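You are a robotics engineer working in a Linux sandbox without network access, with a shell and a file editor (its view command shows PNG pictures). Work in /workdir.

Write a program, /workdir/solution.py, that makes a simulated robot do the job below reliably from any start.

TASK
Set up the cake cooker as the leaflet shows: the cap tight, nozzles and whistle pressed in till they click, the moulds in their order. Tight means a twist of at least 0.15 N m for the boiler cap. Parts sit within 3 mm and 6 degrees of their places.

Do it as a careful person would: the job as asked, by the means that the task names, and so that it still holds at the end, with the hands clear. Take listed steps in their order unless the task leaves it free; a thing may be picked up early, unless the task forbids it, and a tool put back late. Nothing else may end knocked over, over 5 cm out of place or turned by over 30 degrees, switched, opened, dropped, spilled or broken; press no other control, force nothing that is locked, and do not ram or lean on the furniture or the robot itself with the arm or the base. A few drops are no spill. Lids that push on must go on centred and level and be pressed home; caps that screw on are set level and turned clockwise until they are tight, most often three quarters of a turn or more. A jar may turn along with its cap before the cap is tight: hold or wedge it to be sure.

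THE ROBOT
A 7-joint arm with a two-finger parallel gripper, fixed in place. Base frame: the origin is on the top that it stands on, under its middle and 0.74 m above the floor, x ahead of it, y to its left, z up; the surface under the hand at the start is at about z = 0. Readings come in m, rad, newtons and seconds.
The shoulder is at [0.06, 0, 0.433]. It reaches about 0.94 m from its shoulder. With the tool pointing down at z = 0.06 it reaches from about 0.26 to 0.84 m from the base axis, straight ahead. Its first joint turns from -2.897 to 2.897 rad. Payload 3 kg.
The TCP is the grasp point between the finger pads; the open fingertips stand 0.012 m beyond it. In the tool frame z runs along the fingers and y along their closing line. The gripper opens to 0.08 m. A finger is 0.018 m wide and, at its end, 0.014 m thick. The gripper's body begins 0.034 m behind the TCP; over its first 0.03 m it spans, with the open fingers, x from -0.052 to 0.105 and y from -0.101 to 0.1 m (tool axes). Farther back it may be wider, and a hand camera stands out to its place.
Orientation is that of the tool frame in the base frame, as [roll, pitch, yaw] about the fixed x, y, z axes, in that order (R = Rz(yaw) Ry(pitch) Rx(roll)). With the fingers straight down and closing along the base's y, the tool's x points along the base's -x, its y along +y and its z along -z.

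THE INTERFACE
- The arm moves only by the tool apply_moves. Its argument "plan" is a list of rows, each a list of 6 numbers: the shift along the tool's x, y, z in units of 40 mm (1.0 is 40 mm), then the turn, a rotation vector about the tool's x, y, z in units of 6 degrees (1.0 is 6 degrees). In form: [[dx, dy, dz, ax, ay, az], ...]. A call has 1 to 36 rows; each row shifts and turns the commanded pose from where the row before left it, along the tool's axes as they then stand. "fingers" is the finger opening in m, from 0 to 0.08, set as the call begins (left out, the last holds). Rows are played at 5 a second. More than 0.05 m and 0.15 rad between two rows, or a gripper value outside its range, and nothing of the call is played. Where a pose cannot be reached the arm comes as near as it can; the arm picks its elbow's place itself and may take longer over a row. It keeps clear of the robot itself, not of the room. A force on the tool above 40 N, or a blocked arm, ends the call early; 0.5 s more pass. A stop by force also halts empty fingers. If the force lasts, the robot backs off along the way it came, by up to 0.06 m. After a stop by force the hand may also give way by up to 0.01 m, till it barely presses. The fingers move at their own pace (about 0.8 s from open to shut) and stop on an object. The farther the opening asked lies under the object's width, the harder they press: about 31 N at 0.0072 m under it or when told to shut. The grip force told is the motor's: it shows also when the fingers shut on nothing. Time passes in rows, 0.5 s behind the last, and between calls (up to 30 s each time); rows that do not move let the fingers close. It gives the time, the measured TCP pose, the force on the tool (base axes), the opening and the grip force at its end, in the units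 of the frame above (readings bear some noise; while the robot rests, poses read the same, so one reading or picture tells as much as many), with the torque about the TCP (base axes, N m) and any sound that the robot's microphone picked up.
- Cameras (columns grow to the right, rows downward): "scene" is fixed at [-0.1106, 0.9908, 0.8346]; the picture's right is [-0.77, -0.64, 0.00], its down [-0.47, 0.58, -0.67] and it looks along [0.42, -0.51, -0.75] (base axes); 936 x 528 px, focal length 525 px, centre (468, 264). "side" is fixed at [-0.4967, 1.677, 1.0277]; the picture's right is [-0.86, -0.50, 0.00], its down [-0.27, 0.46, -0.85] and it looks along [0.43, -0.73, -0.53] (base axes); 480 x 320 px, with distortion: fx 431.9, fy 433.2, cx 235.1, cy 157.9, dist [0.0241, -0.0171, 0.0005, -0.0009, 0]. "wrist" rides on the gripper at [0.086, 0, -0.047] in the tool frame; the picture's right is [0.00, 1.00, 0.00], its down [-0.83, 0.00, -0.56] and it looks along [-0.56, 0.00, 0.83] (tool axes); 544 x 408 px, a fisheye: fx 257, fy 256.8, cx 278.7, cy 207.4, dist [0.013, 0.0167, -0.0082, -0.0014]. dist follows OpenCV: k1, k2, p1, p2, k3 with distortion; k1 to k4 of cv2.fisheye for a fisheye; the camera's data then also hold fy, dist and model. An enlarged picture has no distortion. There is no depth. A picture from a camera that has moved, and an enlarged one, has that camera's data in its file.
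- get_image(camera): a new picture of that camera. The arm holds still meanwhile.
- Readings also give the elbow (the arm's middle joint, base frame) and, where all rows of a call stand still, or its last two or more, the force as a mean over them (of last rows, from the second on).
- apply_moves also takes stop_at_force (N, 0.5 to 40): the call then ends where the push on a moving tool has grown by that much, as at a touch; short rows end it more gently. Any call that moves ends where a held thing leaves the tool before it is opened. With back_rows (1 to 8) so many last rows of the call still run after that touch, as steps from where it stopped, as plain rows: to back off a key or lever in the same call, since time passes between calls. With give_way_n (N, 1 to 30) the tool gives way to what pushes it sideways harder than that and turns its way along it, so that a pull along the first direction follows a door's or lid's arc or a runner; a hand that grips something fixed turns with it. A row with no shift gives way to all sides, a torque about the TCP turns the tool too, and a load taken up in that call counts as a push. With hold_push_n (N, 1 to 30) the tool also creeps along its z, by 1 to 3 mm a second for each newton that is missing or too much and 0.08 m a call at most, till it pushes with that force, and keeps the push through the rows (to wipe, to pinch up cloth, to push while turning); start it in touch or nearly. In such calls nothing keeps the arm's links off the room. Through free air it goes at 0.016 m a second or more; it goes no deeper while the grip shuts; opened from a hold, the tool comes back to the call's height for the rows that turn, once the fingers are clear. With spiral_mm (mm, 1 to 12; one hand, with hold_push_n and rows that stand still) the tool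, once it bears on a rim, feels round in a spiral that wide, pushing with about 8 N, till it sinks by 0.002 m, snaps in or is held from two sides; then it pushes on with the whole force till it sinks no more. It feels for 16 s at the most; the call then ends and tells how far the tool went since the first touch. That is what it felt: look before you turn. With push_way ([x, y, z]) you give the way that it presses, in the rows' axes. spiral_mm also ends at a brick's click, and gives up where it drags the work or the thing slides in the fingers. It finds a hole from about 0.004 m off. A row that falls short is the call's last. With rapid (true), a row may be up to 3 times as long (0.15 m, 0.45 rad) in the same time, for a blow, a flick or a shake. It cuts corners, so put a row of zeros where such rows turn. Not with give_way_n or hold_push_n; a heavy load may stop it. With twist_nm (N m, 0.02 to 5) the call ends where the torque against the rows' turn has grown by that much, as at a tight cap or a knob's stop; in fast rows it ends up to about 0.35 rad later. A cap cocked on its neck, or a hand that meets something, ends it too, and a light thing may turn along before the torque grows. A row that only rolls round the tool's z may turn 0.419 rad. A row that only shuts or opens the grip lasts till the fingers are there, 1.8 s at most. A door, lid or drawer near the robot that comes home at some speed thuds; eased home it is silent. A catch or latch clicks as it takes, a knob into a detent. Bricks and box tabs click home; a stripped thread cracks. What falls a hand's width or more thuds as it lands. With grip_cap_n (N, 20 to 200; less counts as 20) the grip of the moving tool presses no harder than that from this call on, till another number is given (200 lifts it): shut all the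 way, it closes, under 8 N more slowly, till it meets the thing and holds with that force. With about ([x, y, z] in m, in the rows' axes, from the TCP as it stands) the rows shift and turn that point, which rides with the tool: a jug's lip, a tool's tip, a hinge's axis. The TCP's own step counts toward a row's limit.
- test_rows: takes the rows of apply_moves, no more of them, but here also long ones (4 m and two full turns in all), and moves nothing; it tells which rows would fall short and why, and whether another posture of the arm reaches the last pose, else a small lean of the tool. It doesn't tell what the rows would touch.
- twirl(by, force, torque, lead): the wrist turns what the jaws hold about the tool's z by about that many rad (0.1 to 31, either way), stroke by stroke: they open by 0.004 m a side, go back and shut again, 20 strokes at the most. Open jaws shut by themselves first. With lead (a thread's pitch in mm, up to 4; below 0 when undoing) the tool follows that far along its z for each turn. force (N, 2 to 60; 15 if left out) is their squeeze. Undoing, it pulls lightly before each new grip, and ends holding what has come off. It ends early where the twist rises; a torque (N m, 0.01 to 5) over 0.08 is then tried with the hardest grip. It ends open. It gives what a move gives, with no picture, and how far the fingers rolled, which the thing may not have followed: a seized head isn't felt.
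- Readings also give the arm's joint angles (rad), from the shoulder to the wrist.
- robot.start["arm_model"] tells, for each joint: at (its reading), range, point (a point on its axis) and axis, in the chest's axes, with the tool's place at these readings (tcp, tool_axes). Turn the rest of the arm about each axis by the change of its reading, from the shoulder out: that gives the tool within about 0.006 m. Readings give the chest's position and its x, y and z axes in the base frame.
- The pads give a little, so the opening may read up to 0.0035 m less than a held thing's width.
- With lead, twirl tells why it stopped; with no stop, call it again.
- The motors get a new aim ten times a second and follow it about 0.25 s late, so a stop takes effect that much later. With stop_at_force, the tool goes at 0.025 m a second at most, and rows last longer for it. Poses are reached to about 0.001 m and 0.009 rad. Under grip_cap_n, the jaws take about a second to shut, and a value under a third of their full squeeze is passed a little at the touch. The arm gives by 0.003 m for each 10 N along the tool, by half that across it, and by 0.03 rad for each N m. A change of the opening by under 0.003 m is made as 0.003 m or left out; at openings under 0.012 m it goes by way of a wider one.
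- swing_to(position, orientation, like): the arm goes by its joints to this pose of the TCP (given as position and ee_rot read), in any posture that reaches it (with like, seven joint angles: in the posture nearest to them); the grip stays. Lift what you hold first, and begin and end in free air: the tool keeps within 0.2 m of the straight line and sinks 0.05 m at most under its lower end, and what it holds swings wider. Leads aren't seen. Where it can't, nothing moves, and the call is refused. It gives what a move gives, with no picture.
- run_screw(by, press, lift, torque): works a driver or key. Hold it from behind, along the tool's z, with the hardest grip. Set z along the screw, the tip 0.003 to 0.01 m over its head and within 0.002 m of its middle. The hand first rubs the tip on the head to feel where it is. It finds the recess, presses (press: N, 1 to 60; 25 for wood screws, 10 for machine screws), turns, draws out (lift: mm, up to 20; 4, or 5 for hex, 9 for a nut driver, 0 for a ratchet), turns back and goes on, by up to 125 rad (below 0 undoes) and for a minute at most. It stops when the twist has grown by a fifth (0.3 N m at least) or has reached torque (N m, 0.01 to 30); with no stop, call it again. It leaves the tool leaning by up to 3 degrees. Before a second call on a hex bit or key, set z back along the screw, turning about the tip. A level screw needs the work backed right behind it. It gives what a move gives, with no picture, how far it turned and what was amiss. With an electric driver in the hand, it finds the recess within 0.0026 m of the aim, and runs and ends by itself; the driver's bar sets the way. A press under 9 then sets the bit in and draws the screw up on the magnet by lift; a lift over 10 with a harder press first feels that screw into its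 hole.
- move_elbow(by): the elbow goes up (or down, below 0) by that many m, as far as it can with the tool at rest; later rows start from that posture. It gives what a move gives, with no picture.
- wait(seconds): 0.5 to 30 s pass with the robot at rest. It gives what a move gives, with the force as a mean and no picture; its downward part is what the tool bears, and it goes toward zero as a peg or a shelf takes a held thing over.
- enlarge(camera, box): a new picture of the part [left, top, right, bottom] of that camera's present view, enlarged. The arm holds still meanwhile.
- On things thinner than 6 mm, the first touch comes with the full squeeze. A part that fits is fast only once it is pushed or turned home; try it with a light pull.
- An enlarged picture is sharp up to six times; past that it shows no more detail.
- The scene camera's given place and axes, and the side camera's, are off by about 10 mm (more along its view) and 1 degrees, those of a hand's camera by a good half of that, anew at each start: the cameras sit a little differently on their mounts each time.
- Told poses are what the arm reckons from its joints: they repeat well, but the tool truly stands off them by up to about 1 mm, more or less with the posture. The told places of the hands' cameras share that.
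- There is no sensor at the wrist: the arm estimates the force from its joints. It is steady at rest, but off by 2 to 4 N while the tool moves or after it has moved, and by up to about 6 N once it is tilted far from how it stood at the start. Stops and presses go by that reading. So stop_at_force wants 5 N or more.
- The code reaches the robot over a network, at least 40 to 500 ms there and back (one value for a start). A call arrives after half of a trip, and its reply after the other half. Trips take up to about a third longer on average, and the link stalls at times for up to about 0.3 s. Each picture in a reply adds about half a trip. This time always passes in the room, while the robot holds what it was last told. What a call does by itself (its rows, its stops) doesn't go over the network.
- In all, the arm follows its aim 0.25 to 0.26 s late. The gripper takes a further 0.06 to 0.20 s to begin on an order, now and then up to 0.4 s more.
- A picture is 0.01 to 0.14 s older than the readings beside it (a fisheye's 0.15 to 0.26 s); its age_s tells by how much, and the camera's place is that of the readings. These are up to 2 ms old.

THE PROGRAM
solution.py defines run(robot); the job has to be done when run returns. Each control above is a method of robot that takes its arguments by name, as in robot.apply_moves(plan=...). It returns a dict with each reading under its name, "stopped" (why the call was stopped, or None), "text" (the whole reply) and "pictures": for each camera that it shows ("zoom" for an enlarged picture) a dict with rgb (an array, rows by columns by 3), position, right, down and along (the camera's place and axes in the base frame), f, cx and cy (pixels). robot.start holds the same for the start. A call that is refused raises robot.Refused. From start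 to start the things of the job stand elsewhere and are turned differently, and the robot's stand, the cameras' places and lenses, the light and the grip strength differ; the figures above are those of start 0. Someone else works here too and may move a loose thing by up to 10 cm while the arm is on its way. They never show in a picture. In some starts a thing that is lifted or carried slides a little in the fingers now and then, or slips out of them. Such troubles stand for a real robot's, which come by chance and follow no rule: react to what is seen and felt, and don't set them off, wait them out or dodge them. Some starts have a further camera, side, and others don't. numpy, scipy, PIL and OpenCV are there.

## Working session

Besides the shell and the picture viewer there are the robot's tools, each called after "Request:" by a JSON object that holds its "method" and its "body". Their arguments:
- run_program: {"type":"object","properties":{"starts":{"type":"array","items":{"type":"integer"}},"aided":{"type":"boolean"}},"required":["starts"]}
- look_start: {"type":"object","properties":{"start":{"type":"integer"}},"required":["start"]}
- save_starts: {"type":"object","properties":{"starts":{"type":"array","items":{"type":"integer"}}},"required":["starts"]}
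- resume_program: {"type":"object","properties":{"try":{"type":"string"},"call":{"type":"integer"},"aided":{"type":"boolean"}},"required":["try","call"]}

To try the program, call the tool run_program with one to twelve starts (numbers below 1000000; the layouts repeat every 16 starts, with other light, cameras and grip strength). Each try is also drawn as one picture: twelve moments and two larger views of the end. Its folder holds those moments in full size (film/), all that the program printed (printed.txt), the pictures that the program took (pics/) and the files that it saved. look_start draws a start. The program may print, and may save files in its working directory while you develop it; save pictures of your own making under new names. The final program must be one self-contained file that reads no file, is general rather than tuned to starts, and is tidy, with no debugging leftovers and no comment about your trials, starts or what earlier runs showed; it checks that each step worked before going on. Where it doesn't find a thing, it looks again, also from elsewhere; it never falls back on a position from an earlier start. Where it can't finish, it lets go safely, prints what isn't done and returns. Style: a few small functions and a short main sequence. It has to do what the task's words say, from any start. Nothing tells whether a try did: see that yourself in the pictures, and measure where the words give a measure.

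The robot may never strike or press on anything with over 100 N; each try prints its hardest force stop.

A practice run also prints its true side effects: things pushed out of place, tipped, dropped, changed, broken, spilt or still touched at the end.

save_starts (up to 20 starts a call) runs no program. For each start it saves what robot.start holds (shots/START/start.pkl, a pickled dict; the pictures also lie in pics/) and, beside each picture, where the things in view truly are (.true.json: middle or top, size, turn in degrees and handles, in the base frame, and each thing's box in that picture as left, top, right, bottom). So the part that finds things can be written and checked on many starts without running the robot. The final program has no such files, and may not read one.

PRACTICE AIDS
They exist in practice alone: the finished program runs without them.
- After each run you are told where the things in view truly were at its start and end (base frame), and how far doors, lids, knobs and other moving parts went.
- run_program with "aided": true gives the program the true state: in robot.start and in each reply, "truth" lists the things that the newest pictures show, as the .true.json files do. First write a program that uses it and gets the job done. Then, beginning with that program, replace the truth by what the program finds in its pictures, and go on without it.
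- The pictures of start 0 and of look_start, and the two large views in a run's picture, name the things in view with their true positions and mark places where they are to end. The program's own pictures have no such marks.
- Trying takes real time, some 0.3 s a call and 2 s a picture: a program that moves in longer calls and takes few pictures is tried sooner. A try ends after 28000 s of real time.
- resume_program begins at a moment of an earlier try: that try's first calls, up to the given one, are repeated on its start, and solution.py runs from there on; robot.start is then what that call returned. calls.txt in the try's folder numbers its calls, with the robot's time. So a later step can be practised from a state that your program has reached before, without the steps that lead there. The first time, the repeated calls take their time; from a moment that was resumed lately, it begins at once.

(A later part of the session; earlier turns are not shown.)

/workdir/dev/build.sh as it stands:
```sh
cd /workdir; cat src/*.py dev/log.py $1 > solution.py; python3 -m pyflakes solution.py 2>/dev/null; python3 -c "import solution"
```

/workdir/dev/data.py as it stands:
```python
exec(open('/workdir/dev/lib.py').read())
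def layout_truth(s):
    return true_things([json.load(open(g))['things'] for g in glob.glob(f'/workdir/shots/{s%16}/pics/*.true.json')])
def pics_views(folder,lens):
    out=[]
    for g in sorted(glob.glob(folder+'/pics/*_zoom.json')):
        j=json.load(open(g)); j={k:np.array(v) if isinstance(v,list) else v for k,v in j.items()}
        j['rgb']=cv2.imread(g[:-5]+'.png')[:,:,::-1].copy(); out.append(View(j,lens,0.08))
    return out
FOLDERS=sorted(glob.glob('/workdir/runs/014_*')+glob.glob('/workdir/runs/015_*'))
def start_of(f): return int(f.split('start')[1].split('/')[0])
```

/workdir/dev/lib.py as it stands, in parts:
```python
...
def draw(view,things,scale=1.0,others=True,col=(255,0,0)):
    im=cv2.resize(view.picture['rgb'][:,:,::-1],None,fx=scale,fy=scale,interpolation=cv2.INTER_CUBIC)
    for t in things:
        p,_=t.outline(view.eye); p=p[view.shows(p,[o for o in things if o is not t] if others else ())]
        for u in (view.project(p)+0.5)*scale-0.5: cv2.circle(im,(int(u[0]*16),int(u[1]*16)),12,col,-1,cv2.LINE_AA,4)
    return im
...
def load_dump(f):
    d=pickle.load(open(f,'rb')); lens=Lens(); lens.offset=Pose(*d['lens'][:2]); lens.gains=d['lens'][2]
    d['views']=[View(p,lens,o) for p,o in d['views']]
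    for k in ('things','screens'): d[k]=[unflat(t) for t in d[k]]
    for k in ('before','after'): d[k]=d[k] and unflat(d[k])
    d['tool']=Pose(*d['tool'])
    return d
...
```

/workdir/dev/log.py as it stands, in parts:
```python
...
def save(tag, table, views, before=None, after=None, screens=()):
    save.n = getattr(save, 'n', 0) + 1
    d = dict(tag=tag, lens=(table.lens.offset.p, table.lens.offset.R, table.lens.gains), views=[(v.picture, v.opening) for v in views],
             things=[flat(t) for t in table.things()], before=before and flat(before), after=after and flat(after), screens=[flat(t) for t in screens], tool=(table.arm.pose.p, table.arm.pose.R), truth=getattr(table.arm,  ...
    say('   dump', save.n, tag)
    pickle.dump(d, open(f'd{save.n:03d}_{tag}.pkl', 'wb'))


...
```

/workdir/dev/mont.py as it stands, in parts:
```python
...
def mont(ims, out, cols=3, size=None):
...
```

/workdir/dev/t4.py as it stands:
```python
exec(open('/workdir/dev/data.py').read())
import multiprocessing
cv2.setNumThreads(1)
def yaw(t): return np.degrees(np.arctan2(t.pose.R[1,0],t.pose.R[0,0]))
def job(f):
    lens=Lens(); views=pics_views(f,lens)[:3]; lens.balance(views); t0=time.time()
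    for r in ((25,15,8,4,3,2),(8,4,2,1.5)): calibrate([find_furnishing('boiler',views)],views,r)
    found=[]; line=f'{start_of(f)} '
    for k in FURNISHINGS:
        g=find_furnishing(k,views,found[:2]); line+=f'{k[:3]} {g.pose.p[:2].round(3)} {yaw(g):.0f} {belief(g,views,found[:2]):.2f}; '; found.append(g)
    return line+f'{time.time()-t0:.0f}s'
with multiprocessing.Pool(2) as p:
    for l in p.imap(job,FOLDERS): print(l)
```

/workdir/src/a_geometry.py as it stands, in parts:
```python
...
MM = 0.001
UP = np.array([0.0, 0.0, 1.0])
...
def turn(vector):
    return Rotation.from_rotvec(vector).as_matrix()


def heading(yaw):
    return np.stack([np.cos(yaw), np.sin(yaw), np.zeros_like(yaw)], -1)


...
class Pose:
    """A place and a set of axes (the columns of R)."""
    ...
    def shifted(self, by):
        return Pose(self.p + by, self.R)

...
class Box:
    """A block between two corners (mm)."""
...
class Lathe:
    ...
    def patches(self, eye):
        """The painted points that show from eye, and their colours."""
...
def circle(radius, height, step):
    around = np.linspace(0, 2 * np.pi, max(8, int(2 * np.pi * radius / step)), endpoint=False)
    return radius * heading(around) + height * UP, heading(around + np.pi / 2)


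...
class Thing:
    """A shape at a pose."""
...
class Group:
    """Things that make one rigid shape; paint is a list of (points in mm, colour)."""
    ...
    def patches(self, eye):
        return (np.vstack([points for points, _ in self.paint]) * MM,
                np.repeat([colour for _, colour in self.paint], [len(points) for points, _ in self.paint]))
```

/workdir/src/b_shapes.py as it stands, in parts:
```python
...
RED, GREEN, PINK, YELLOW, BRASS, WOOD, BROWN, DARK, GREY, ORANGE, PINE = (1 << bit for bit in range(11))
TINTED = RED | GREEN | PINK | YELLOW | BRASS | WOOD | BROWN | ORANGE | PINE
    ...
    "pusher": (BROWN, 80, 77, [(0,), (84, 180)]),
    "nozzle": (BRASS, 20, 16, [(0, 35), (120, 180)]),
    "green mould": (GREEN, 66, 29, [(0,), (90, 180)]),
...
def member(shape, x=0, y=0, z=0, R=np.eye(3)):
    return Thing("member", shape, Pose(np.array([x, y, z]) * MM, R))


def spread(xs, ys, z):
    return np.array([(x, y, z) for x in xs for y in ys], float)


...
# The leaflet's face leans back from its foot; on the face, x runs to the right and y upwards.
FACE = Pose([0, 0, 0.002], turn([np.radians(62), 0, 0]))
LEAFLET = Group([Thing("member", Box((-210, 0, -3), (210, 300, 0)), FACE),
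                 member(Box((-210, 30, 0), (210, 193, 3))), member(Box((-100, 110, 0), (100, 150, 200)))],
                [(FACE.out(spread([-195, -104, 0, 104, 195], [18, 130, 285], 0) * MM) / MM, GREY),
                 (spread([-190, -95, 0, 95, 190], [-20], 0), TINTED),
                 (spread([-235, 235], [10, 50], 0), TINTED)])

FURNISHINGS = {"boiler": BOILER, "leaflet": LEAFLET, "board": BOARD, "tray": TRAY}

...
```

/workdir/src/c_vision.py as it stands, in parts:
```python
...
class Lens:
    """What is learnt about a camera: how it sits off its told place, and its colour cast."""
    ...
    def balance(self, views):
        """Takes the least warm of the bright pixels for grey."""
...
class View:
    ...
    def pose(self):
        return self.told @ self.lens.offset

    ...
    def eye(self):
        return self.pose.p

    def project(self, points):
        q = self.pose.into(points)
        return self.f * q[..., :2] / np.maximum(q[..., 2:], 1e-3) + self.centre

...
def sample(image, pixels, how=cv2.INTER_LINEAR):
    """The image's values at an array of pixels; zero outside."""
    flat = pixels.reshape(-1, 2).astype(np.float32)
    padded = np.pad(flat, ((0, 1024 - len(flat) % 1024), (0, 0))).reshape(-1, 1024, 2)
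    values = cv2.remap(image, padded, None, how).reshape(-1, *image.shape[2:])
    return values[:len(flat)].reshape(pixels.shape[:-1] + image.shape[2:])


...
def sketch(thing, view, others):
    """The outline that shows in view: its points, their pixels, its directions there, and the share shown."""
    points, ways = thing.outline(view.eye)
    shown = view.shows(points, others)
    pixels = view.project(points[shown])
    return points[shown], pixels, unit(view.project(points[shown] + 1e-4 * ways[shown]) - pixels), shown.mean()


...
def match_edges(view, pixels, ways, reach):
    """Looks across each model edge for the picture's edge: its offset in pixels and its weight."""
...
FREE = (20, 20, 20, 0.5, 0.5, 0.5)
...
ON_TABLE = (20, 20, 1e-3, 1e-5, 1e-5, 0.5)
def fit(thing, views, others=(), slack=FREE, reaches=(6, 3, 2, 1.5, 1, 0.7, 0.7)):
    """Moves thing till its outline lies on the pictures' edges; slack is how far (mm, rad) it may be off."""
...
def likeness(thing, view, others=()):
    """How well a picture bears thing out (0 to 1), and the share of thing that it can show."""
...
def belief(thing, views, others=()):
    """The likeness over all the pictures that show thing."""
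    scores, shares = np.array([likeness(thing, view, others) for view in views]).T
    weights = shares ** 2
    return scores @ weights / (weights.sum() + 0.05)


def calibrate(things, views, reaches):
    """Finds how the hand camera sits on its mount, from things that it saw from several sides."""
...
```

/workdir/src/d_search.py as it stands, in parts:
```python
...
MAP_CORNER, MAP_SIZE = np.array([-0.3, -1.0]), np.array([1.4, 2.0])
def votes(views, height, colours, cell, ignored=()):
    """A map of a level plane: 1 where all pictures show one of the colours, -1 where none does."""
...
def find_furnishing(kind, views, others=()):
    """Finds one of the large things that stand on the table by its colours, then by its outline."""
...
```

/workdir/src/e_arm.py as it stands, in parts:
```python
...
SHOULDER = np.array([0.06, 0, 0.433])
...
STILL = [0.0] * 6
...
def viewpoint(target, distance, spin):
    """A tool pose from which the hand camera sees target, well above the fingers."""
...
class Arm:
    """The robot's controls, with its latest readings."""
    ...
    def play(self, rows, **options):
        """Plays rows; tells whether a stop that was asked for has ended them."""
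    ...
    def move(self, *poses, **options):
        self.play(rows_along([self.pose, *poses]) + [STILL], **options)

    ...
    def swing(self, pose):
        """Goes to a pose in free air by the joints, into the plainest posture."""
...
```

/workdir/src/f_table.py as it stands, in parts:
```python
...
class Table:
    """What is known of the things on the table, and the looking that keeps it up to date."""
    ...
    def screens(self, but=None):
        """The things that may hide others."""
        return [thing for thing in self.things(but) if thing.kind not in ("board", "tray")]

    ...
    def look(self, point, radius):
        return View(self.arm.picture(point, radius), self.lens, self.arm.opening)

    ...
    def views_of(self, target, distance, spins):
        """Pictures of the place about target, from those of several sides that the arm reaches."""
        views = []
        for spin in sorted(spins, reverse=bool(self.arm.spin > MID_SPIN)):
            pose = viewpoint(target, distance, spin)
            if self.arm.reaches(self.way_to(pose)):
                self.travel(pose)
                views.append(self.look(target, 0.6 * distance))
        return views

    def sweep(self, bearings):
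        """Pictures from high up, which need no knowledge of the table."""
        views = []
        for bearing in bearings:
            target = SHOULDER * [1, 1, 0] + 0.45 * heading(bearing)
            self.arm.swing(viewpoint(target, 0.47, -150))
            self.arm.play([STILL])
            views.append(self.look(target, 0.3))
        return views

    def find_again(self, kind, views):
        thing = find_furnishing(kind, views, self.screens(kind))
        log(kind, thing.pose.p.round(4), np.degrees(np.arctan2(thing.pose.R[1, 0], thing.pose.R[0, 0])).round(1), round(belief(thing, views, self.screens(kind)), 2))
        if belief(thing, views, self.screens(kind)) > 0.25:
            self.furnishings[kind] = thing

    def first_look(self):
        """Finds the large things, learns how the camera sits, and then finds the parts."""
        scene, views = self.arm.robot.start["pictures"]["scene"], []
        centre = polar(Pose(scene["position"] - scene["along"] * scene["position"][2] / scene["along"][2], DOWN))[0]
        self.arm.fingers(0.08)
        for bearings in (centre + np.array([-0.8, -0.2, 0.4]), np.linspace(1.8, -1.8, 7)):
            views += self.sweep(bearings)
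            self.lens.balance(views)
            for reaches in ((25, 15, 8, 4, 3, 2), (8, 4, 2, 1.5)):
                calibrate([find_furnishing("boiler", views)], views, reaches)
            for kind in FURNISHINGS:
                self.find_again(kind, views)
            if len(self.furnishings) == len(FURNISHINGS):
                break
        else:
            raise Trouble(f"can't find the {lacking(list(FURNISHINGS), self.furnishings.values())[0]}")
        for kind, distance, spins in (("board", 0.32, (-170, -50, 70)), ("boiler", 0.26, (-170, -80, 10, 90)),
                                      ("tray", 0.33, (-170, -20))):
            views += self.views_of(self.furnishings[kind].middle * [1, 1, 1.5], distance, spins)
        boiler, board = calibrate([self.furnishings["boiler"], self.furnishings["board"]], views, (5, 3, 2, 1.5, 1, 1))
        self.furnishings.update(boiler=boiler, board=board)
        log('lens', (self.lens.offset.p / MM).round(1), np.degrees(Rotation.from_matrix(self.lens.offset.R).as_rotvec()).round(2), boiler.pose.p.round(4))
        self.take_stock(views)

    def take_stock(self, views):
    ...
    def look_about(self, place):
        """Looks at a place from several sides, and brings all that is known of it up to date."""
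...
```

View /workdir/dev/m.png

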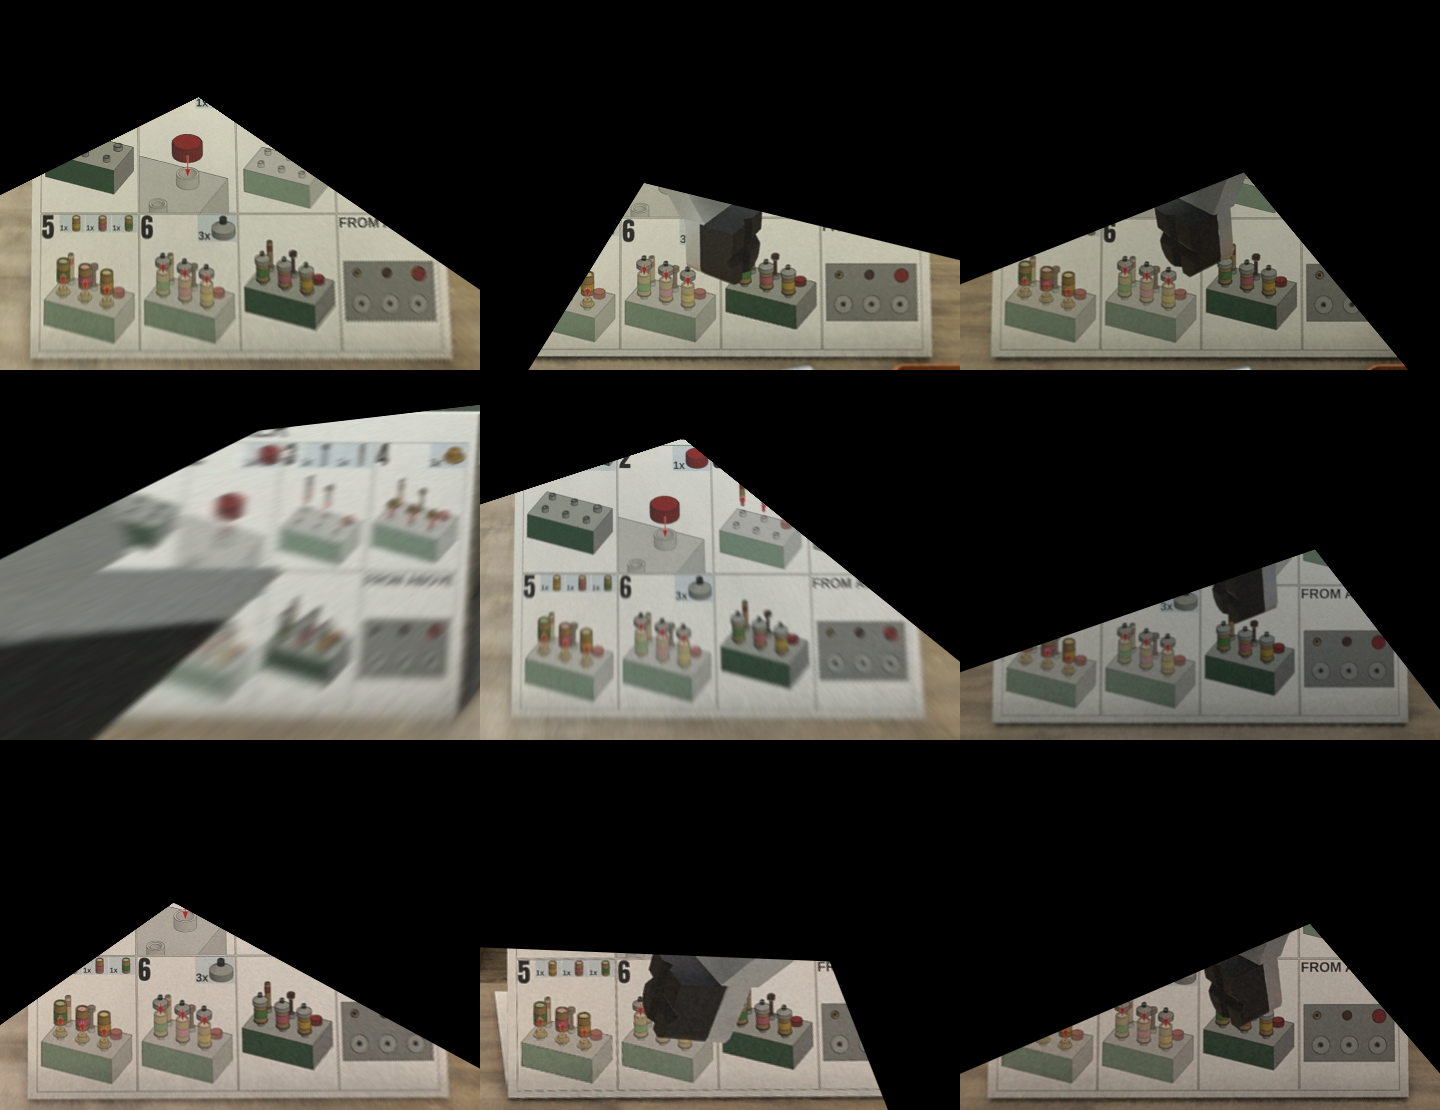

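```bash
cd /workdir && cat > dev/v7.py <<'EOF'
exec(open('/workdir/dev/data.py').read())
D=[load_dump(f'/workdir/runs/{f}/d001_stock.pkl') for f in ('015_start40','015_start42','015_start38','015_start46')]
for lean in (62,64,66,68,70,72,75):
    F=Pose([0,0,0.002],turn([np.radians(lean),0,0])); ln=263/np.sin(np.radians(lean))
    sh=Group([Thing("member", Box((-210, 0, -3), (210, ln, 0)), F),member(Box((-210, 30, 0), (210, 193, 3)))],LEAFLET.paint)
    out=[]
    for d in D:
        L=[t for t in d['things'] if t.kind=='leaflet'][0]; V=d['views'][:3]+d['views'][6:10]
        g=fit(Thing('leaflet',sh,L.pose),V,(),ON_TABLE,(10,5,3,2)); out.append((round(belief(g,V),2),g.pose.p[:2].round(3).tolist()))
    print(lean,round(ln),out)
EOF
python3 dev/v7.py | sed 's/np.float64//g'
```

```text
62 298 [((0.57), [0.473, 0.26]), ((0.61), [0.487, 0.218]), ((0.57), [0.483, 0.306]), ((0.54), [0.485, 0.229])]
64 293 [((0.38), [0.475, 0.26]), ((0.49), [0.487, 0.219]), ((0.54), [0.483, 0.306]), ((0.48), [0.485, 0.229])]
66 288 [((0.34), [0.474, 0.258]), ((0.42), [0.488, 0.22]), ((0.51), [0.483, 0.306]), ((0.46), [0.485, 0.229])]
68 284 [((0.27), [0.474, 0.259]), ((0.38), [0.488, 0.22]), ((0.4), [0.483, 0.306]), ((0.38), [0.486, 0.229])]
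70 280 [((0.3), [0.475, 0.26]), ((0.32), [0.489, 0.218]), ((0.45), [0.483, 0.306]), ((0.38), [0.485, 0.23])]
72 277 [((0.32), [0.475, 0.259]), ((0.35), [0.487, 0.218]), ((0.42), [0.483, 0.306]), ((0.37), [0.485, 0.23])]
75 272 [((0.39), [0.476, 0.259]), ((0.31), [0.488, 0.218]), ((0.39), [0.483, 0.306]), ((0.34), [0.486, 0.229])]
```

```bash
cd /workdir && python3 - <<'EOF'
s=open('src/b_shapes.py').read()
a=s.index('LEAFLET = Group'); b=s.index('FURNISHINGS =')
s=s[:a]+'''

def printed(*places):
    return FACE.out(np.array([(x, y, 0) for x, y in places]) * MM) / MM


LEAFLET = Group([Thing("member", Box((-210, 0, -3), (210, 298, 0)), FACE),
                 member(Box((-210, 30, 0), (210, 193, 3))), member(Box((-100, 110, 0), (100, 150, 200)))],
                [(printed(*itertools.product((-190, -100, 0, 100, 190), (12, 120))), GREY),
                 (printed(*itertools.product((-160, -62, 38), (40,)), (-160, 186), (38, 176), (136, 176)), GREEN),
                 (printed((-53, 212), (-22, 262), (178, 87)), RED),
                 (spread([-190, -95, 0, 95, 190], [-20], 0), TINTED), (spread([-235, 235], [10], 0), TINTED)])

'''+s[b:]
s=s.replace('turn([np.radians(62), 0, 0]))\n\n\ndef','turn([np.radians(62), 0, 0]))\n\n\ndef')
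s=s.replace('''"nozzle": (BRASS, 20, 16, [(0, 35), (120, 180)])''','''"nozzle": (BRASS, 20, 16, [(0, 35), (20, 50, 120, 180)])''')
open('src/b_shapes.py','w').write(s)

s=open('src/f_table.py').read()
a=s.index('    def sweep('); b=s.index('    def find_again')
s=s[:a]+'''    def sweep(self, radius, bearings):
        """Pictures from high up, which need no knowledge of the table."""
        views = []
        for bearing in bearings:
            target = SHOULDER * [1, 1, 0] + radius * heading(bearing)
            self.arm.swing(viewpoint(target, 0.54, -150))
            self.arm.play([STILL])
            views.append(self.look(target, 0.35))
        return views

'''+s[b:]
a=s.index('        scene, views ='); b=s.index('            self.lens.balance')
s=s[:a]+'''        views = []
        self.arm.move(self.arm.pose.shifted(max(0.42 - self.arm.pose.p[2], 0) * UP), fingers=0.08)
        for radius, bearings in ((0.44, np.linspace(1.4, -1.2, 6)), (0.52, np.linspace(-1.8, 1.8, 8))):
            views += self.sweep(radius, bearings)
'''+s[b:]
s=s.replace('''        self.furnishings.update(boiler=boiler, board=board)
''','''        self.furnishings.update(boiler=boiler, board=board)
        for kind in ("leaflet", "tray"):
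            self.furnishings[kind] = fit(self.furnishings[kind], views, self.screens(kind), ON_TABLE, (8, 4, 2))
''')
open('src/f_table.py','w').write(s)
EOF
sed -i 's/views=pics_views(f,lens)\[:3\]/views=pics_views(f,lens)[:int(sys.argv[1])]/' dev/t4.py; OMP_NUM_THREADS=1 python3 dev/t4.py 3 | cut -d';' -f1,2,5
```

```text
1 boi [0.279 0.323] -89 0.74; lea [0.484 0.312] -89 0.56; 5s
2 boi [0.288 0.368] -93 0.71; lea [0.475 0.347] -89 0.57; 5s
3 boi [0.271 0.308] -90 0.70; lea [0.483 0.335] -92 0.41; 5s
4 boi [0.279 0.297] -90 0.71; lea [ 0.454 -0.328] 180 0.44; 5s
34 boi [0.291 0.368] -93 0.74; lea [0.478 0.345] -89 0.55; 5s
37 boi [0.276 0.306] -85 0.72; lea [0.485 0.348] -89 0.46; 5s
38 boi [0.274 0.252] -97 0.72; lea [0.481 0.303] -89 0.40; 5s
39 boi [0.27 0.31] -90 0.76; lea [0.487 0.274] -91 0.44; 5s
40 boi [0.274 0.265] -169 0.76; lea [0.472 0.259] -90 0.53; 5s
41 boi [0.273 0.335] 11 0.79; lea [0.468 0.312] -90 0.44; 6s
42 boi [0.314 0.208] -90 0.59; lea [-0.115  0.478] 90 0.35; 6s
43 boi [0.269 0.31 ] -90 0.65; lea [ 0.449 -0.325] -180 0.52; 6s
44 boi [ 0.348 -0.057] -65 0.56; lea [0.22 0.4 ] 47 0.28; 6s
45 boi [0.272 0.307] -90 0.71; lea [0.478 0.383] -88 0.50; 6s
46 boi [0.319 0.21 ] -73 0.75; lea [ 0.188 -0.416] -175 0.10; 6s
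47 boi [0.287 0.318] -88 0.68; lea [0.474 0.312] -90 0.48; 6s
```

```bash
cd /workdir && cat > dev/v7.py <<'EOF'
exec(open('/workdir/dev/data.py').read())
ims=[]
for f in [f for f in FOLDERS if start_of(f) in (4,42,43,44,46)]:
    lens=Lens(); views=pics_views(f,lens)[:3]; lens.balance(views)
    for r in ((25,15,8,4,3,2),(8,4,2,1.5)): calibrate([find_furnishing('boiler',views)],views,r)
    L=[t for t in layout_truth(start_of(f)) if t.kind=='leaflet'][0]
    g=fit(L,views,(),ON_TABLE,(10,5,3,2)); spots,colours=LEAFLET.patches(None)
    print(start_of(f),g.pose.p.round(3),[np.round(likeness(g,v),2).tolist() for v in views])
    for c in (GREY,GREEN,RED,TINTED):
        print('   ',c,[round(float(sample(cv2.GaussianBlur(votes(views,p[2],c,0.008),(0,0),1),(p[None,:2]-MAP_CORNER)/0.008)[0]),1) for p in g.pose.out(spots[colours==c])])
    v=views[1]; im=draw(v,[g]); im[v.colours&GREEN>0]=(0,255,0)
    for u in v.project(g.pose.out(spots)): cv2.circle(im,tuple(u.astype(int).tolist()),3,(0,0,255),-1)
    ims.append(im)
mont(ims[:4],'dev/m.png',4,400)
EOF
python3 dev/v7.py
```

```text
4 [0.485 0.285 0.   ] [[0.39, 0.73], [0.19, 0.82], [0.43, 0.29]]
    256 [0.5, 0.3, 0.6, 0.8, 0.7, 0.8, 0.5, 0.7, 0.6, 0.7]
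    2 [-0.7, -0.8, -0.5, -0.5, -0.8, -0.8]
    1 [-0.4, -0.3, -0.8]
    1663 [0.3, 0.4, 0.6, 0.8, 0.5, -0.3, 0.2]
42 [ 0.482  0.217 -0.   ] [[0.59, 0.68], [0.49, 0.81], [0.12, 0.52]]
    256 [-0.0, 0.6, 0.6, 0.8, 0.5, 0.8, 0.6, 0.9, 0.5, 0.8]
    2 [-0.9, -0.8, -0.7, -0.6, -0.9, -0.8]
    1 [-0.4, -0.6, -0.9]
    1663 [-0.1, 0.3, 0.7, 0.4, 0.7, -0.7, 0.2]
43 [0.478 0.297 0.   ] [[0.44, 0.7], [0.26, 0.75], [0.61, 0.26]]
    256 [0.3, 0.3, 0.6, 0.7, 0.4, 0.8, 0.5, 0.8, 0.6, 0.7]
    2 [-0.5, -0.5, -0.3, -0.1, -0.8, -0.8]
    1 [-0.5, -0.4, -0.8]
    1663 [0.5, 0.5, 0.8, 0.8, 0.7, -0.2, 0.4]
44 [ 0.481 -0.182  0.   ] [[0.49, 0.7], [0.39, 0.92], [0.65, 0.48]]
    256 [0.0, 0.6, 0.6, 0.7, 0.5, 0.8, 0.4, 0.8, 0.6, 0.7]
    2 [-0.8, -0.9, -0.7, -0.4, -0.8, -0.8]
    1 [-0.3, -0.7, -0.8]
    1663 [0.5, 0.3, 0.4, 0.8, 0.7, -0.7, 0.1]
46 [0.484 0.23  0.   ] [[0.51, 0.76], [0.35, 0.88], [0.76, 0.41]]
    256 [0.3, 0.5, 0.5, 0.7, 0.3, 0.8, 0.4, 0.7, 0.6, 0.6]
    2 [-0.7, -0.9, -0.6, -0.4, -0.8, -0.8]
    1 [-0.5, -0.4, -0.8]
    1663 [0.7, 0.2, 0.8, 0.8, 0.7, -0.3, -0.1]
```

View /workdir/dev/m.png

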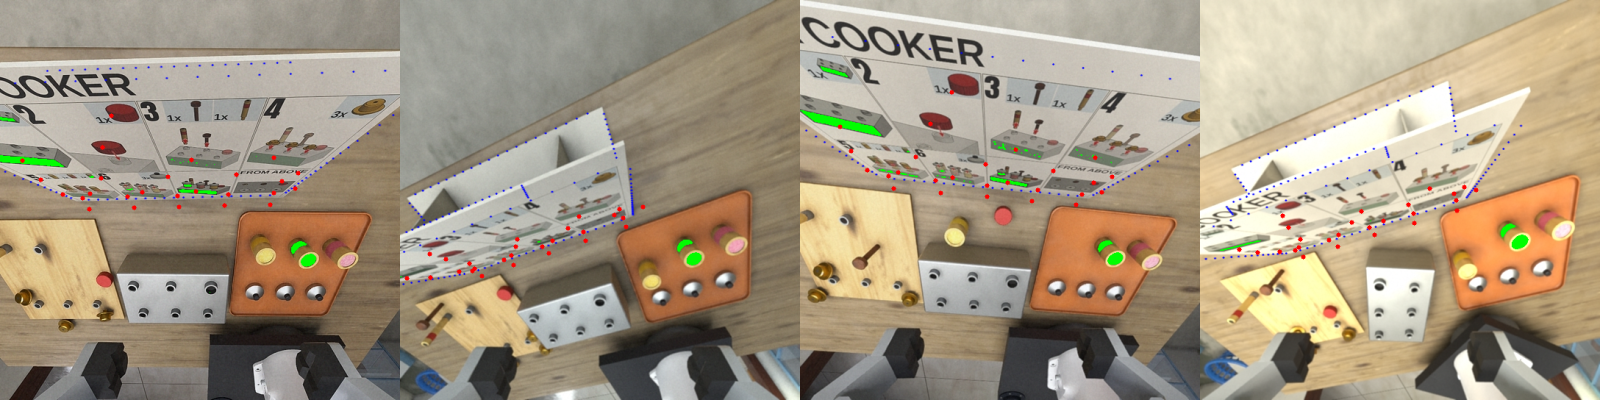

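```bash
cd /workdir && cat > dev/v7.py <<'EOF'
exec(open('/workdir/dev/data.py').read())
D=[load_dump(f'/workdir/runs/{f}/d001_stock.pkl') for f in ('015_start40','015_start42','015_start38','015_start46','014_start4','015_start47','015_start37')]
for d in D:
    L=[t for t in d['things'] if t.kind=='leaflet'][0]; V=d['views']
    best=[]
    for ln in (290,298,306,314,322,330):
      for lean in (58,62,66):
        F=Pose([0,0,0.002],turn([np.radians(lean),0,0]))
        g=fit(Thing('f',Group([Thing('m',Box((-210, 0, -3), (210, ln, 0)),Pose([0,0,0],np.eye(3)))],LEAFLET.paint[:1]),L.pose@F),V,(),FREE,(15,8,5,3,2))
        n=0;s=0
        for v in V:
            _,px,w,sh=sketch(g,v,())
            if len(px)>5: o,wt=match_edges(v,px,w,2); s+=((wt>0.2)&(abs(o)<1.5)).sum(); n+=len(px)
        best.append((round(s/n,2),ln,round(g.tilt,1),(g.pose.p/MM).round().tolist(),round(g.pose.out(np.array([0,ln*MM,0]))[2]/MM)))
    print(sorted(best,reverse=True)[:2])
EOF
python3 dev/v7.py | sed 's/np.float64//g'
```

```text
[((0.98), 298, (59.8), [473.0, 259.0, 6.0], 264), ((0.97), 306, (59.9), [473.0, 259.0, 6.0], 271)]
[((1.0), 306, (59.9), [487.0, 218.0, 6.0], 271), ((0.97), 314, (60.6), [487.0, 218.0, 6.0], 280)]
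[((0.93), 330, (59.6), [482.0, 305.0, 6.0], 290), ((0.92), 322, (59.2), [482.0, 306.0, 6.0], 283)]
[((0.94), 322, (60.4), [485.0, 229.0, 5.0], 285), ((0.91), 306, (60.7), [485.0, 229.0, 5.0], 272)]
[((0.92), 306, (60.3), [483.0, 286.0, 5.0], 271), ((0.91), 330, (60.1), [483.0, 286.0, 5.0], 291)]
[((0.99), 306, (60.0), [475.0, 314.0, 6.0], 271), ((0.99), 306, (60.0), [475.0, 314.0, 6.0], 271)]
[((0.97), 322, (60.1), [487.0, 349.0, 6.0], 285), ((0.97), 314, (60.1), [487.0, 349.0, 6.0], 278)]
```

```bash
cd /workdir && python3 - <<'EOF'
s=open('src/b_shapes.py').read()
s=s.replace('FACE = Pose([0, 0, 0.002], turn([np.radians(62), 0, 0]))','FACE = Pose([0, 0, 0.0055], turn([np.radians(60), 0, 0]))')
s=s.replace('(210, 298, 0)','(210, 300, 0)')
s=s.replace('''(printed(*itertools.product((-160, -62, 38), (40,)), (-160, 186), (38, 176), (136, 176)), GREEN),
                 (printed((-53, 212), (-22, 262), (178, 87)), RED),''','''(printed((22, 51), (58, 41), (-178, 187), (-142, 177)), GREEN), (printed((-53, 207), (-21, 258)), RED),''')
open('src/b_shapes.py','w').write(s)
s=open('src/f_table.py').read()
s=s.replace('viewpoint(target, 0.54, -150)','viewpoint(target, 0.52, 30)').replace('self.look(target, 0.35)','self.look(target + 0.05 * heading(bearing), 0.35)')
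open('src/f_table.py','w').write(s)
EOF
cat > probes/survey.py <<'EOF'

def run(robot):
    table = Table(Arm(robot))
    table.take_stock = lambda views: save('stock', table, views)
    table.first_look()
    for kind in ('board', 'tray'):
        table.look_about(table.furnishings[kind].middle)
EOF
sh dev/build.sh probes/survey.py
```

```text
(no output)
```

Request:
{"method": "run_program", "body": {"starts": [48,49,50,51,55,59,60,62], "aided": true}}

```text
start 48: the program ran to its end; ended at 113 s after 68 calls; force stops 0; side effects: none; picture: runs/016_start48/film.png
truly, at the start (base frame, m): cake boiler middle [0.27, 0.41, 0.05], turned -90.0 degrees; green bamboo mould middle [0.38, 0.12, 0.038], turned -90.0 degrees; mould lid middle [0.25, 0.2, 0.023], turned -90.0 degrees; pink bamboo mould middle [0.38, 0.04, 0.038], turned -90.0 degrees; mould lid middle [0.25, 0.12, 0.023], turned -90.0 degrees; yellow bamboo mould middle [0.396, 0.37, 0.034], turned -117.0 degrees; mould lid middle [0.25, 0.04, 0.023], turned -90.0 degrees; cake pusher middle [0.278, 0.731, 0.051], turned -140.0 degrees; steam nozzle middle [0.165, 0.817, 0.024], turned 36.0 degrees; steam nozzle middle [0.173, 0.747, 0.024], turned -97.0 degrees; steam nozzle middle [0.192, 0.597, 0.024], turned -73.0 degrees; boiler cap middle [0.293, 0.581, 0.018], turned 7.0 degrees; bamboo whistle middle [0.395, 0.78, 0.059], turned -90.0 degrees; cake cooker leaflet middle [0.577, 0.404, 0.133], turned -90.0 degrees; mould tray middle [0.31, 0.12, 0.007], turned -90.0 degrees
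truly, at the end (base frame, m): cake boiler middle [0.27, 0.41, 0.05], turned -90.0 degrees; green bamboo mould middle [0.38, 0.12, 0.038], turned -90.0 degrees; mould lid middle [0.25, 0.2, 0.023], turned -90.0 degrees; pink bamboo mould middle [0.38, 0.04, 0.038], turned -90.0 degrees; mould lid middle [0.25, 0.12, 0.023], turned -90.0 degrees; yellow bamboo mould middle [0.396, 0.37, 0.034], turned -117.0 degrees; mould lid middle [0.25, 0.04, 0.023], turned -90.0 degrees; cake pusher middle [0.278, 0.731, 0.051], turned -140.0 degrees; steam nozzle middle [0.165, 0.817, 0.024], turned 36.0 degrees; steam nozzle middle [0.173, 0.747, 0.024], turned -97.0 degrees; steam nozzle middle [0.192, 0.597, 0.024], turned -73.0 degrees; boiler cap middle [0.293, 0.581, 0.018], turned 7.0 degrees; bamboo whistle middle [0.395, 0.78, 0.059], turned -90.0 degrees; mould tray middle [0.31, 0.12, 0.007], turned -90.0 degrees; cake cooker leaflet middle [0.577, 0.404, 0.133], turned -90.0 degrees

start 49: the program ran to its end; ended at 113 s after 68 calls; force stops 0; side effects: none; picture: runs/016_start49/film.png
truly, at the start (base frame, m): cake boiler middle [0.279, 0.323, 0.05], turned -89.0 degrees; green bamboo mould middle [0.38, 0.02, 0.038], turned -90.0 degrees; mould lid middle [0.25, 0.1, 0.023], turned -90.0 degrees; pink bamboo mould middle [0.38, -0.06, 0.038], turned -90.0 degrees; mould lid middle [0.25, 0.02, 0.023], turned -90.0 degrees; yellow bamboo mould middle [0.347, 0.125, 0.038], turned 171.0 degrees; mould lid middle [0.25, -0.06, 0.023], turned -90.0 degrees; cake pusher middle [0.296, 0.671, 0.051], turned 124.0 degrees; steam nozzle middle [0.194, 0.62, 0.024], turned -167.0 degrees; steam nozzle middle [0.134, 0.711, 0.015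], turned 85.0 degrees; steam nozzle middle [0.178, 0.517, 0.024], turned -158.0 degrees; boiler cap middle [0.317, 0.5, 0.018], turned 37.0 degrees; bamboo whistle middle [0.395, 0.68, 0.059], turned -90.0 degrees; nozzle board middle [0.31, 0.6, 0.013], turned -90.0 degrees; cake cooker leaflet middle [0.581, 0.314, 0.133], turned -89.0 degrees
truly, at the end (base frame, m): cake boiler middle [0.279, 0.323, 0.05], turned -89.0 degrees; green bamboo mould middle [0.38, 0.02, 0.038], turned -90.0 degrees; mould lid middle [0.25, 0.1, 0.023], turned -90.0 degrees; pink bamboo mould middle [0.38, -0.06, 0.038], turned -90.0 degrees; mould lid middle [0.25, 0.02, 0.023], turned -90.0 degrees; yellow bamboo mould middle [0.347, 0.125, 0.038], turned 171.0 degrees; mould lid middle [0.25, -0.06, 0.023], turned -90.0 degrees; cake pusher middle [0.296, 0.671, 0.051], turned 124.0 degrees; steam nozzle middle [0.194, 0.62, 0.024], turned -167.0 degrees; steam nozzle middle [0.134, 0.711, 0.015], turned 85.0 degrees; steam nozzle middle [0.178, 0.517, 0.024], turned -158.0 degrees; boiler cap middle [0.317, 0.5, 0.018], turned 37.0 degrees; bamboo whistle middle [0.395, 0.68, 0.059], turned -90.0 degrees; mould tray middle [0.31, 0.02, 0.007], turned -90.0 degrees; cake cooker leaflet middle [0.581, 0.314, 0.133], turned -89.0 degrees

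start 50: the program ran to its end; ended at 93 s after 67 calls; force stops 0; side effects: none; picture: runs/016_start50/film.png
truly, at the start (base frame, m): cake boiler middle [0.292, 0.367, 0.05], turned -93.0 degrees; green bamboo mould middle [0.38, 0.07, 0.038], turned -90.0 degrees; mould lid middle [0.25, 0.15, 0.023], turned -90.0 degrees; pink bamboo mould middle [0.38, -0.01, 0.038], turned -90.0 degrees; mould lid middle [0.25, 0.07, 0.023], turned -90.0 degrees; yellow bamboo mould middle [0.417, 0.186, 0.038], turned -52.0 degrees; mould lid middle [0.25, -0.01, 0.023], turned -90.0 degrees; cake pusher middle [0.26, 0.707, 0.051], turned 80.0 degrees; steam nozzle middle [0.184, 0.802, 0.018], turned 175.0 degrees; steam nozzle middle [0.168, 0.682, 0.024], turned -180.0 degrees; steam nozzle middle [0.239, 0.622, 0.024], turned 70.0 degrees; boiler cap middle [0.291, 0.546, 0.018], turned -94.0 degrees; bamboo whistle middle [0.395, 0.73, 0.059], turned -90.0 degrees; cake cooker leaflet middle [0.575, 0.345, 0.133], turned -89.0 degrees; nozzle board middle [0.31, 0.65, 0.013], turned -90.0 degrees; mould tray middle [0.31, 0.07, 0.007], turned -90.0 degrees
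truly, at the end (base frame, m): cake boiler middle [0.292, 0.367, 0.05], turned -93.0 degrees; green bamboo mould middle [0.38, 0.07, 0.038], turned -90.0 degrees; mould lid middle [0.25, 0.15, 0.023], turned -90.0 degrees; pink bamboo mould middle [0.38, -0.01, 0.038], turned -90.0 degrees; mould lid middle [0.25, 0.07, 0.023], turned -90.0 degrees; yellow bamboo mould middle [0.417, 0.186, 0.038], turned -52.0 degrees; mould lid middle [0.25, -0.01, 0.023], turned -90.0 degrees; cake pusher middle [0.26, 0.707, 0.051], turned 80.0 degrees; steam nozzle middle [0.184, 0.802, 0.018], turned 175.0 degrees; steam nozzle middle [0.168, 0.682, 0.024], turned -180.0 degrees; steam nozzle middle [0.239, 0.622, 0.024], turned 70.0 degrees; boiler cap middle [0.291, 0.546, 0.018], turned -94.0 degrees; bamboo whistle middle [0.395, 0.73, 0.059], turned -90.0 degrees; mould tray middle [0.31, 0.07, 0.007], turned -90.0 degrees; cake cooker leaflet middle [0.575, 0.345, 0.133], turned -89.0 degrees

start 51: the program ran to its end; ended at 97 s after 67 calls; force stops 0; side effects: none; picture: runs/016_start51/film.png
truly, at the start (base frame, m): cake boiler middle [0.27, 0.31, 0.05], turned -90.0 degrees; green bamboo mould middle [0.38, 0.02, 0.038], turned -90.0 degrees; mould lid middle [0.25, 0.1, 0.023], turned -90.0 degrees; pink bamboo mould middle [0.38, -0.06, 0.038], turned -90.0 degrees; mould lid middle [0.25, 0.02, 0.023], turned -90.0 degrees; yellow bamboo mould middle [0.408, 0.31, 0.034], turned 114.0 degrees; mould lid middle [0.25, -0.06, 0.023], turned -90.0 degrees; cake pusher middle [0.392, 0.737, 0.051], turned 38.0 degrees; steam nozzle middle [0.21, 0.473, 0.024], turned -1.0 degrees; steam nozzle middle [0.127, 0.694, 0.015],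 turned 134.0 degrees; steam nozzle middle [0.192, 0.547, 0.024], turned 51.0 degrees; boiler cap middle [0.413, 0.389, 0.009], turned -58.0 degrees; bamboo whistle middle [0.395, 0.68, 0.059], turned -90.0 degrees; cake cooker leaflet middle [0.578, 0.337, 0.133], turned -91.0 degrees; mould tray middle [0.31, 0.02, 0.007], turned -90.0 degrees
truly, at the end (base frame, m): cake boiler middle [0.27, 0.31, 0.05], turned -90.0 degrees; green bamboo mould middle [0.38, 0.02, 0.038], turned -90.0 degrees; mould lid middle [0.25, 0.1, 0.023], turned -90.0 degrees; pink bamboo mould middle [0.38, -0.06, 0.038], turned -90.0 degrees; mould lid middle [0.25, 0.02, 0.023], turned -90.0 degrees; yellow bamboo mould middle [0.408, 0.31, 0.034], turned 114.0 degrees; mould lid middle [0.25, -0.06, 0.023], turned -90.0 degrees; cake pusher middle [0.392, 0.737, 0.051], turned 38.0 degrees; steam nozzle middle [0.21, 0.473, 0.024], turned -1.0 degrees; steam nozzle middle [0.127, 0.694, 0.015], turned 134.0 degrees; steam nozzle middle [0.192, 0.547, 0.024], turned 51.0 degrees; boiler cap middle [0.413, 0.389, 0.009], turned -58.0 degrees; bamboo whistle middle [0.395, 0.68, 0.059], turned -90.0 degrees; mould tray middle [0.31, 0.02, 0.007], turned -90.0 degrees; cake cooker leaflet middle [0.578, 0.337, 0.133], turned -91.0 degrees

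start 55: the program ran to its end; ended at 95 s after 68 calls; force stops 0; side effects: none; picture: runs/016_start55/film.png
truly, at the start (base frame, m): cake boiler middle [0.27, 0.31, 0.05], turned -90.0 degrees; green bamboo mould middle [0.38, 0.02, 0.038], turned -90.0 degrees; mould lid middle [0.25, 0.1, 0.023], turned -90.0 degrees; pink bamboo mould middle [0.38, -0.06, 0.038], turned -90.0 degrees; mould lid middle [0.25, 0.02, 0.023], turned -90.0 degrees; yellow bamboo mould middle [0.408, 0.374, 0.034], turned -37.0 degrees; mould lid middle [0.25, -0.06, 0.023], turned -90.0 degrees; cake pusher middle [0.503, 0.7, 0.01], turned 83.0 degrees; steam nozzle middle [0.195, 0.71, 0.024], turned 77.0 degrees; steam nozzle middle [0.213, 0.636, 0.024], turned 161.0 degrees; steam nozzle middle [0.19, 0.533, 0.024], turned -175.0 degrees; boiler cap middle [0.432, 0.521, 0.018], turned 113.0 degrees; bamboo whistle middle [0.395, 0.68, 0.059], turned -90.0 degrees; cake cooker leaflet middle [0.584, 0.281, 0.133], turned -91.0 degrees; mould tray middle [0.31, 0.02, 0.007], turned -90.0 degrees
truly, at the end (base frame, m): cake boiler middle [0.27, 0.31, 0.05], turned -90.0 degrees; green bamboo mould middle [0.38, 0.02, 0.038], turned -90.0 degrees; mould lid middle [0.25, 0.1, 0.023], turned -90.0 degrees; pink bamboo mould middle [0.38, -0.06, 0.038], turned -90.0 degrees; mould lid middle [0.25, 0.02, 0.023], turned -90.0 degrees; yellow bamboo mould middle [0.408, 0.374, 0.034], turned -37.0 degrees; mould lid middle [0.25, -0.06, 0.023], turned -90.0 degrees; cake pusher middle [0.503, 0.7, 0.01], turned 83.0 degrees; steam nozzle middle [0.195, 0.71, 0.024], turned 77.0 degrees; steam nozzle middle [0.213, 0.636, 0.024], turned 161.0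 degrees; steam nozzle middle [0.19, 0.533, 0.024], turned -175.0 degrees; boiler cap middle [0.432, 0.521, 0.018], turned 113.0 degrees; bamboo whistle middle [0.395, 0.68, 0.059], turned -90.0 degrees; mould tray middle [0.31, 0.02, 0.007], turned -90.0 degrees; cake cooker leaflet middle [0.584, 0.281, 0.133], turned -91.0 degrees

start 59: the program ran to its end; ended at 94 s after 67 calls; force stops 0; side effects: none; picture: runs/016_start59/film.png
truly, at the start (base frame, m): cake boiler middle [0.27, 0.31, 0.05], turned -90.0 degrees; green bamboo mould middle [0.38, 0.02, 0.038], turned -90.0 degrees; mould lid middle [0.25, 0.1, 0.023], turned -90.0 degrees; pink bamboo mould middle [0.38, -0.06, 0.038], turned -90.0 degrees; mould lid middle [0.25, 0.02, 0.023], turned -90.0 degrees; yellow bamboo mould middle [0.394, 0.355, 0.034], turned -113.0 degrees; mould lid middle [0.25, -0.06, 0.023], turned -90.0 degrees; cake pusher middle [0.326, 0.545, 0.051], turned 162.0 degrees; steam nozzle middle [0.167, 0.733, 0.024], turned 107.0 degrees; steam nozzle middle [0.25, 0.686, 0.024], turned 8.0 degrees; steam nozzle middle [0.177, 0.489, 0.024], turned 90.0 degrees; boiler cap middle [0.428, 0.261, 0.009], turned -78.0 degrees; bamboo whistle middle [0.389, 0.675, 0.059], turned -91.0 degrees; cake cooker leaflet middle [0.575, 0.298, 0.133], turned -90.0 degrees
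truly, at the end (base frame, m): cake boiler middle [0.27, 0.31, 0.05], turned -90.0 degrees; green bamboo mould middle [0.38, 0.02, 0.038], turned -90.0 degrees; mould lid middle [0.25, 0.1, 0.023], turned -90.0 degrees; pink bamboo mould middle [0.38, -0.06, 0.038], turned -90.0 degrees; mould lid middle [0.25, 0.02, 0.023], turned -90.0 degrees; yellow bamboo mould middle [0.394, 0.355, 0.034], turned -113.0 degrees; mould lid middle [0.25, -0.06, 0.023], turned -90.0 degrees; cake pusher middle [0.326, 0.545, 0.051], turned 162.0 degrees; steam nozzle middle [0.167, 0.733, 0.024], turned 107.0 degrees; steam nozzle middle [0.25, 0.686, 0.024], turned 8.0 degrees; steam nozzle middle [0.177, 0.489, 0.024], turned 90.0 degrees; boiler cap middle [0.428, 0.261, 0.009], turned -78.0 degrees; bamboo whistle middle [0.389, 0.675, 0.059], turned -91.0 degrees; mould tray middle [0.31, 0.02, 0.007], turned -90.0 degrees; cake cooker leaflet middle [0.575, 0.298, 0.133], turned -90.0 degrees

start 60: the program ran to its end; ended at 99 s after 65 calls; force stops 0; side effects: none; picture: runs/016_start60/film.png
truly, at the start (base frame, m): cake boiler middle [0.349, -0.058, 0.05], turned -66.0 degrees; green bamboo mould middle [0.212, -0.325, 0.038], turned -135.0 degrees; mould lid middle [0.177, -0.177, 0.023], turned -135.0 degrees; pink bamboo mould middle [0.156, -0.382, 0.038], turned -135.0 degrees; mould lid middle [0.12, -0.233, 0.023], turned -135.0 degrees; yellow bamboo mould middle [0.261, -0.22, 0.038], turned -146.0 degrees; mould lid middle [0.064, -0.29, 0.023], turned -135.0 degrees; cake pusher middle [0.638, 0.018, 0.051], turned -125.0 degrees; steam nozzle middle [0.491, 0.298, 0.015], turned 33.0 degrees; steam nozzle middle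 [0.553, 0.225, 0.024], turned 20.0 degrees; steam nozzle middle [0.411, 0.158, 0.024], turned 167.0 degrees; boiler cap middle [0.489, 0.095, 0.018], turned -94.0 degrees; bamboo whistle middle [0.689, 0.131, 0.059], turned -135.0 degrees; mould tray middle [0.163, -0.276, 0.007], turned -135.0 degrees; cake cooker leaflet middle [0.551, -0.254, 0.133], turned -135.0 degrees
truly, at the end (base frame, m): cake boiler middle [0.349, -0.058, 0.05], turned -66.0 degrees; green bamboo mould middle [0.212, -0.325, 0.038], turned -135.0 degrees; mould lid middle [0.177, -0.177, 0.023], turned -135.0 degrees; pink bamboo mould middle [0.156, -0.382, 0.038], turned -135.0 degrees; mould lid middle [0.12, -0.233, 0.023], turned -135.0 degrees; yellow bamboo mould middle [0.261, -0.22, 0.038], turned -146.0 degrees; mould lid middle [0.064, -0.29, 0.023], turned -135.0 degrees; cake pusher middle [0.638, 0.018, 0.051], turned -125.0 degrees; steam nozzle middle [0.491, 0.298, 0.015], turned 33.0 degrees; steam nozzle middle [0.553, 0.225, 0.024], turned 20.0 degrees; steam nozzle middle [0.411, 0.158, 0.024], turned 167.0 degrees; boiler cap middle [0.489, 0.095, 0.018], turned -94.0 degrees; bamboo whistle middle [0.689, 0.131, 0.059], turned -135.0 degrees; mould tray middle [0.163, -0.276, 0.007], turned -135.0 degrees; cake cooker leaflet middle [0.551, -0.254, 0.133], turned -135.0 degrees

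start 62: the program ran to its end; ended at 107 s after 67 calls; force stops 0; side effects: none; picture: runs/016_start62/film.png
truly, at the start (base frame, m): cake boiler middle [0.32, 0.209, 0.05], turned -73.0 degrees; green bamboo mould middle [0.38, -0.08, 0.038], turned -90.0 degrees; mould lid middle [0.25, 0.0, 0.023], turned -90.0 degrees; pink bamboo mould middle [0.38, -0.16, 0.038], turned -90.0 degrees; mould lid middle [0.25, -0.08, 0.023], turned -90.0 degrees; yellow bamboo mould middle [0.366, 0.001, 0.038], turned 40.0 degrees; mould lid middle [0.25, -0.16, 0.023], turned -90.0 degrees; cake pusher middle [0.45, 0.451, 0.051], turned 161.0 degrees; steam nozzle middle [0.152, 0.607, 0.015], turned 119.0 degrees; steam nozzle middle [0.194, 0.486, 0.024], turned 87.0 degrees; steam nozzle middle [0.21, 0.389, 0.024], turned -14.0 degrees; boiler cap middle [0.35, 0.428, 0.018], turned -74.0 degrees; bamboo whistle middle [0.395, 0.58, 0.059], turned -90.0 degrees; cake cooker leaflet middle [0.581, 0.228, 0.133], turned -90.0 degrees; nozzle board middle [0.31, 0.5, 0.013], turned -90.0 degrees
truly, at the end (base frame, m): cake boiler middle [0.32, 0.209, 0.05], turned -73.0 degrees; green bamboo mould middle [0.38, -0.08, 0.038], turned -90.0 degrees; mould lid middle [0.25, 0.0, 0.023], turned -90.0 degrees; pink bamboo mould middle [0.38, -0.16, 0.038], turned -90.0 degrees; mould lid middle [0.25, -0.08, 0.023], turned -90.0 degrees; yellow bamboo mould middle [0.366, 0.001, 0.038], turned 40.0 degrees; mould lid middle [0.25, -0.16, 0.023], turned -90.0 degrees; cake pusher middle [0.45, 0.451, 0.051], turned 161.0 degrees; steam nozzle middle [0.152, 0.607, 0.015], turned 119.0 degrees; steam nozzle middle [0.194, 0.486, 0.024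], turned 87.0 degrees; steam nozzle middle [0.21, 0.389, 0.024], turned -14.0 degrees; boiler cap middle [0.35, 0.428, 0.018], turned -74.0 degrees; bamboo whistle middle [0.395, 0.58, 0.059], turned -90.0 degrees; mould tray middle [0.31, -0.08, 0.007], turned -90.0 degrees; cake cooker leaflet middle [0.581, 0.228, 0.133], turned -90.0 degrees
```

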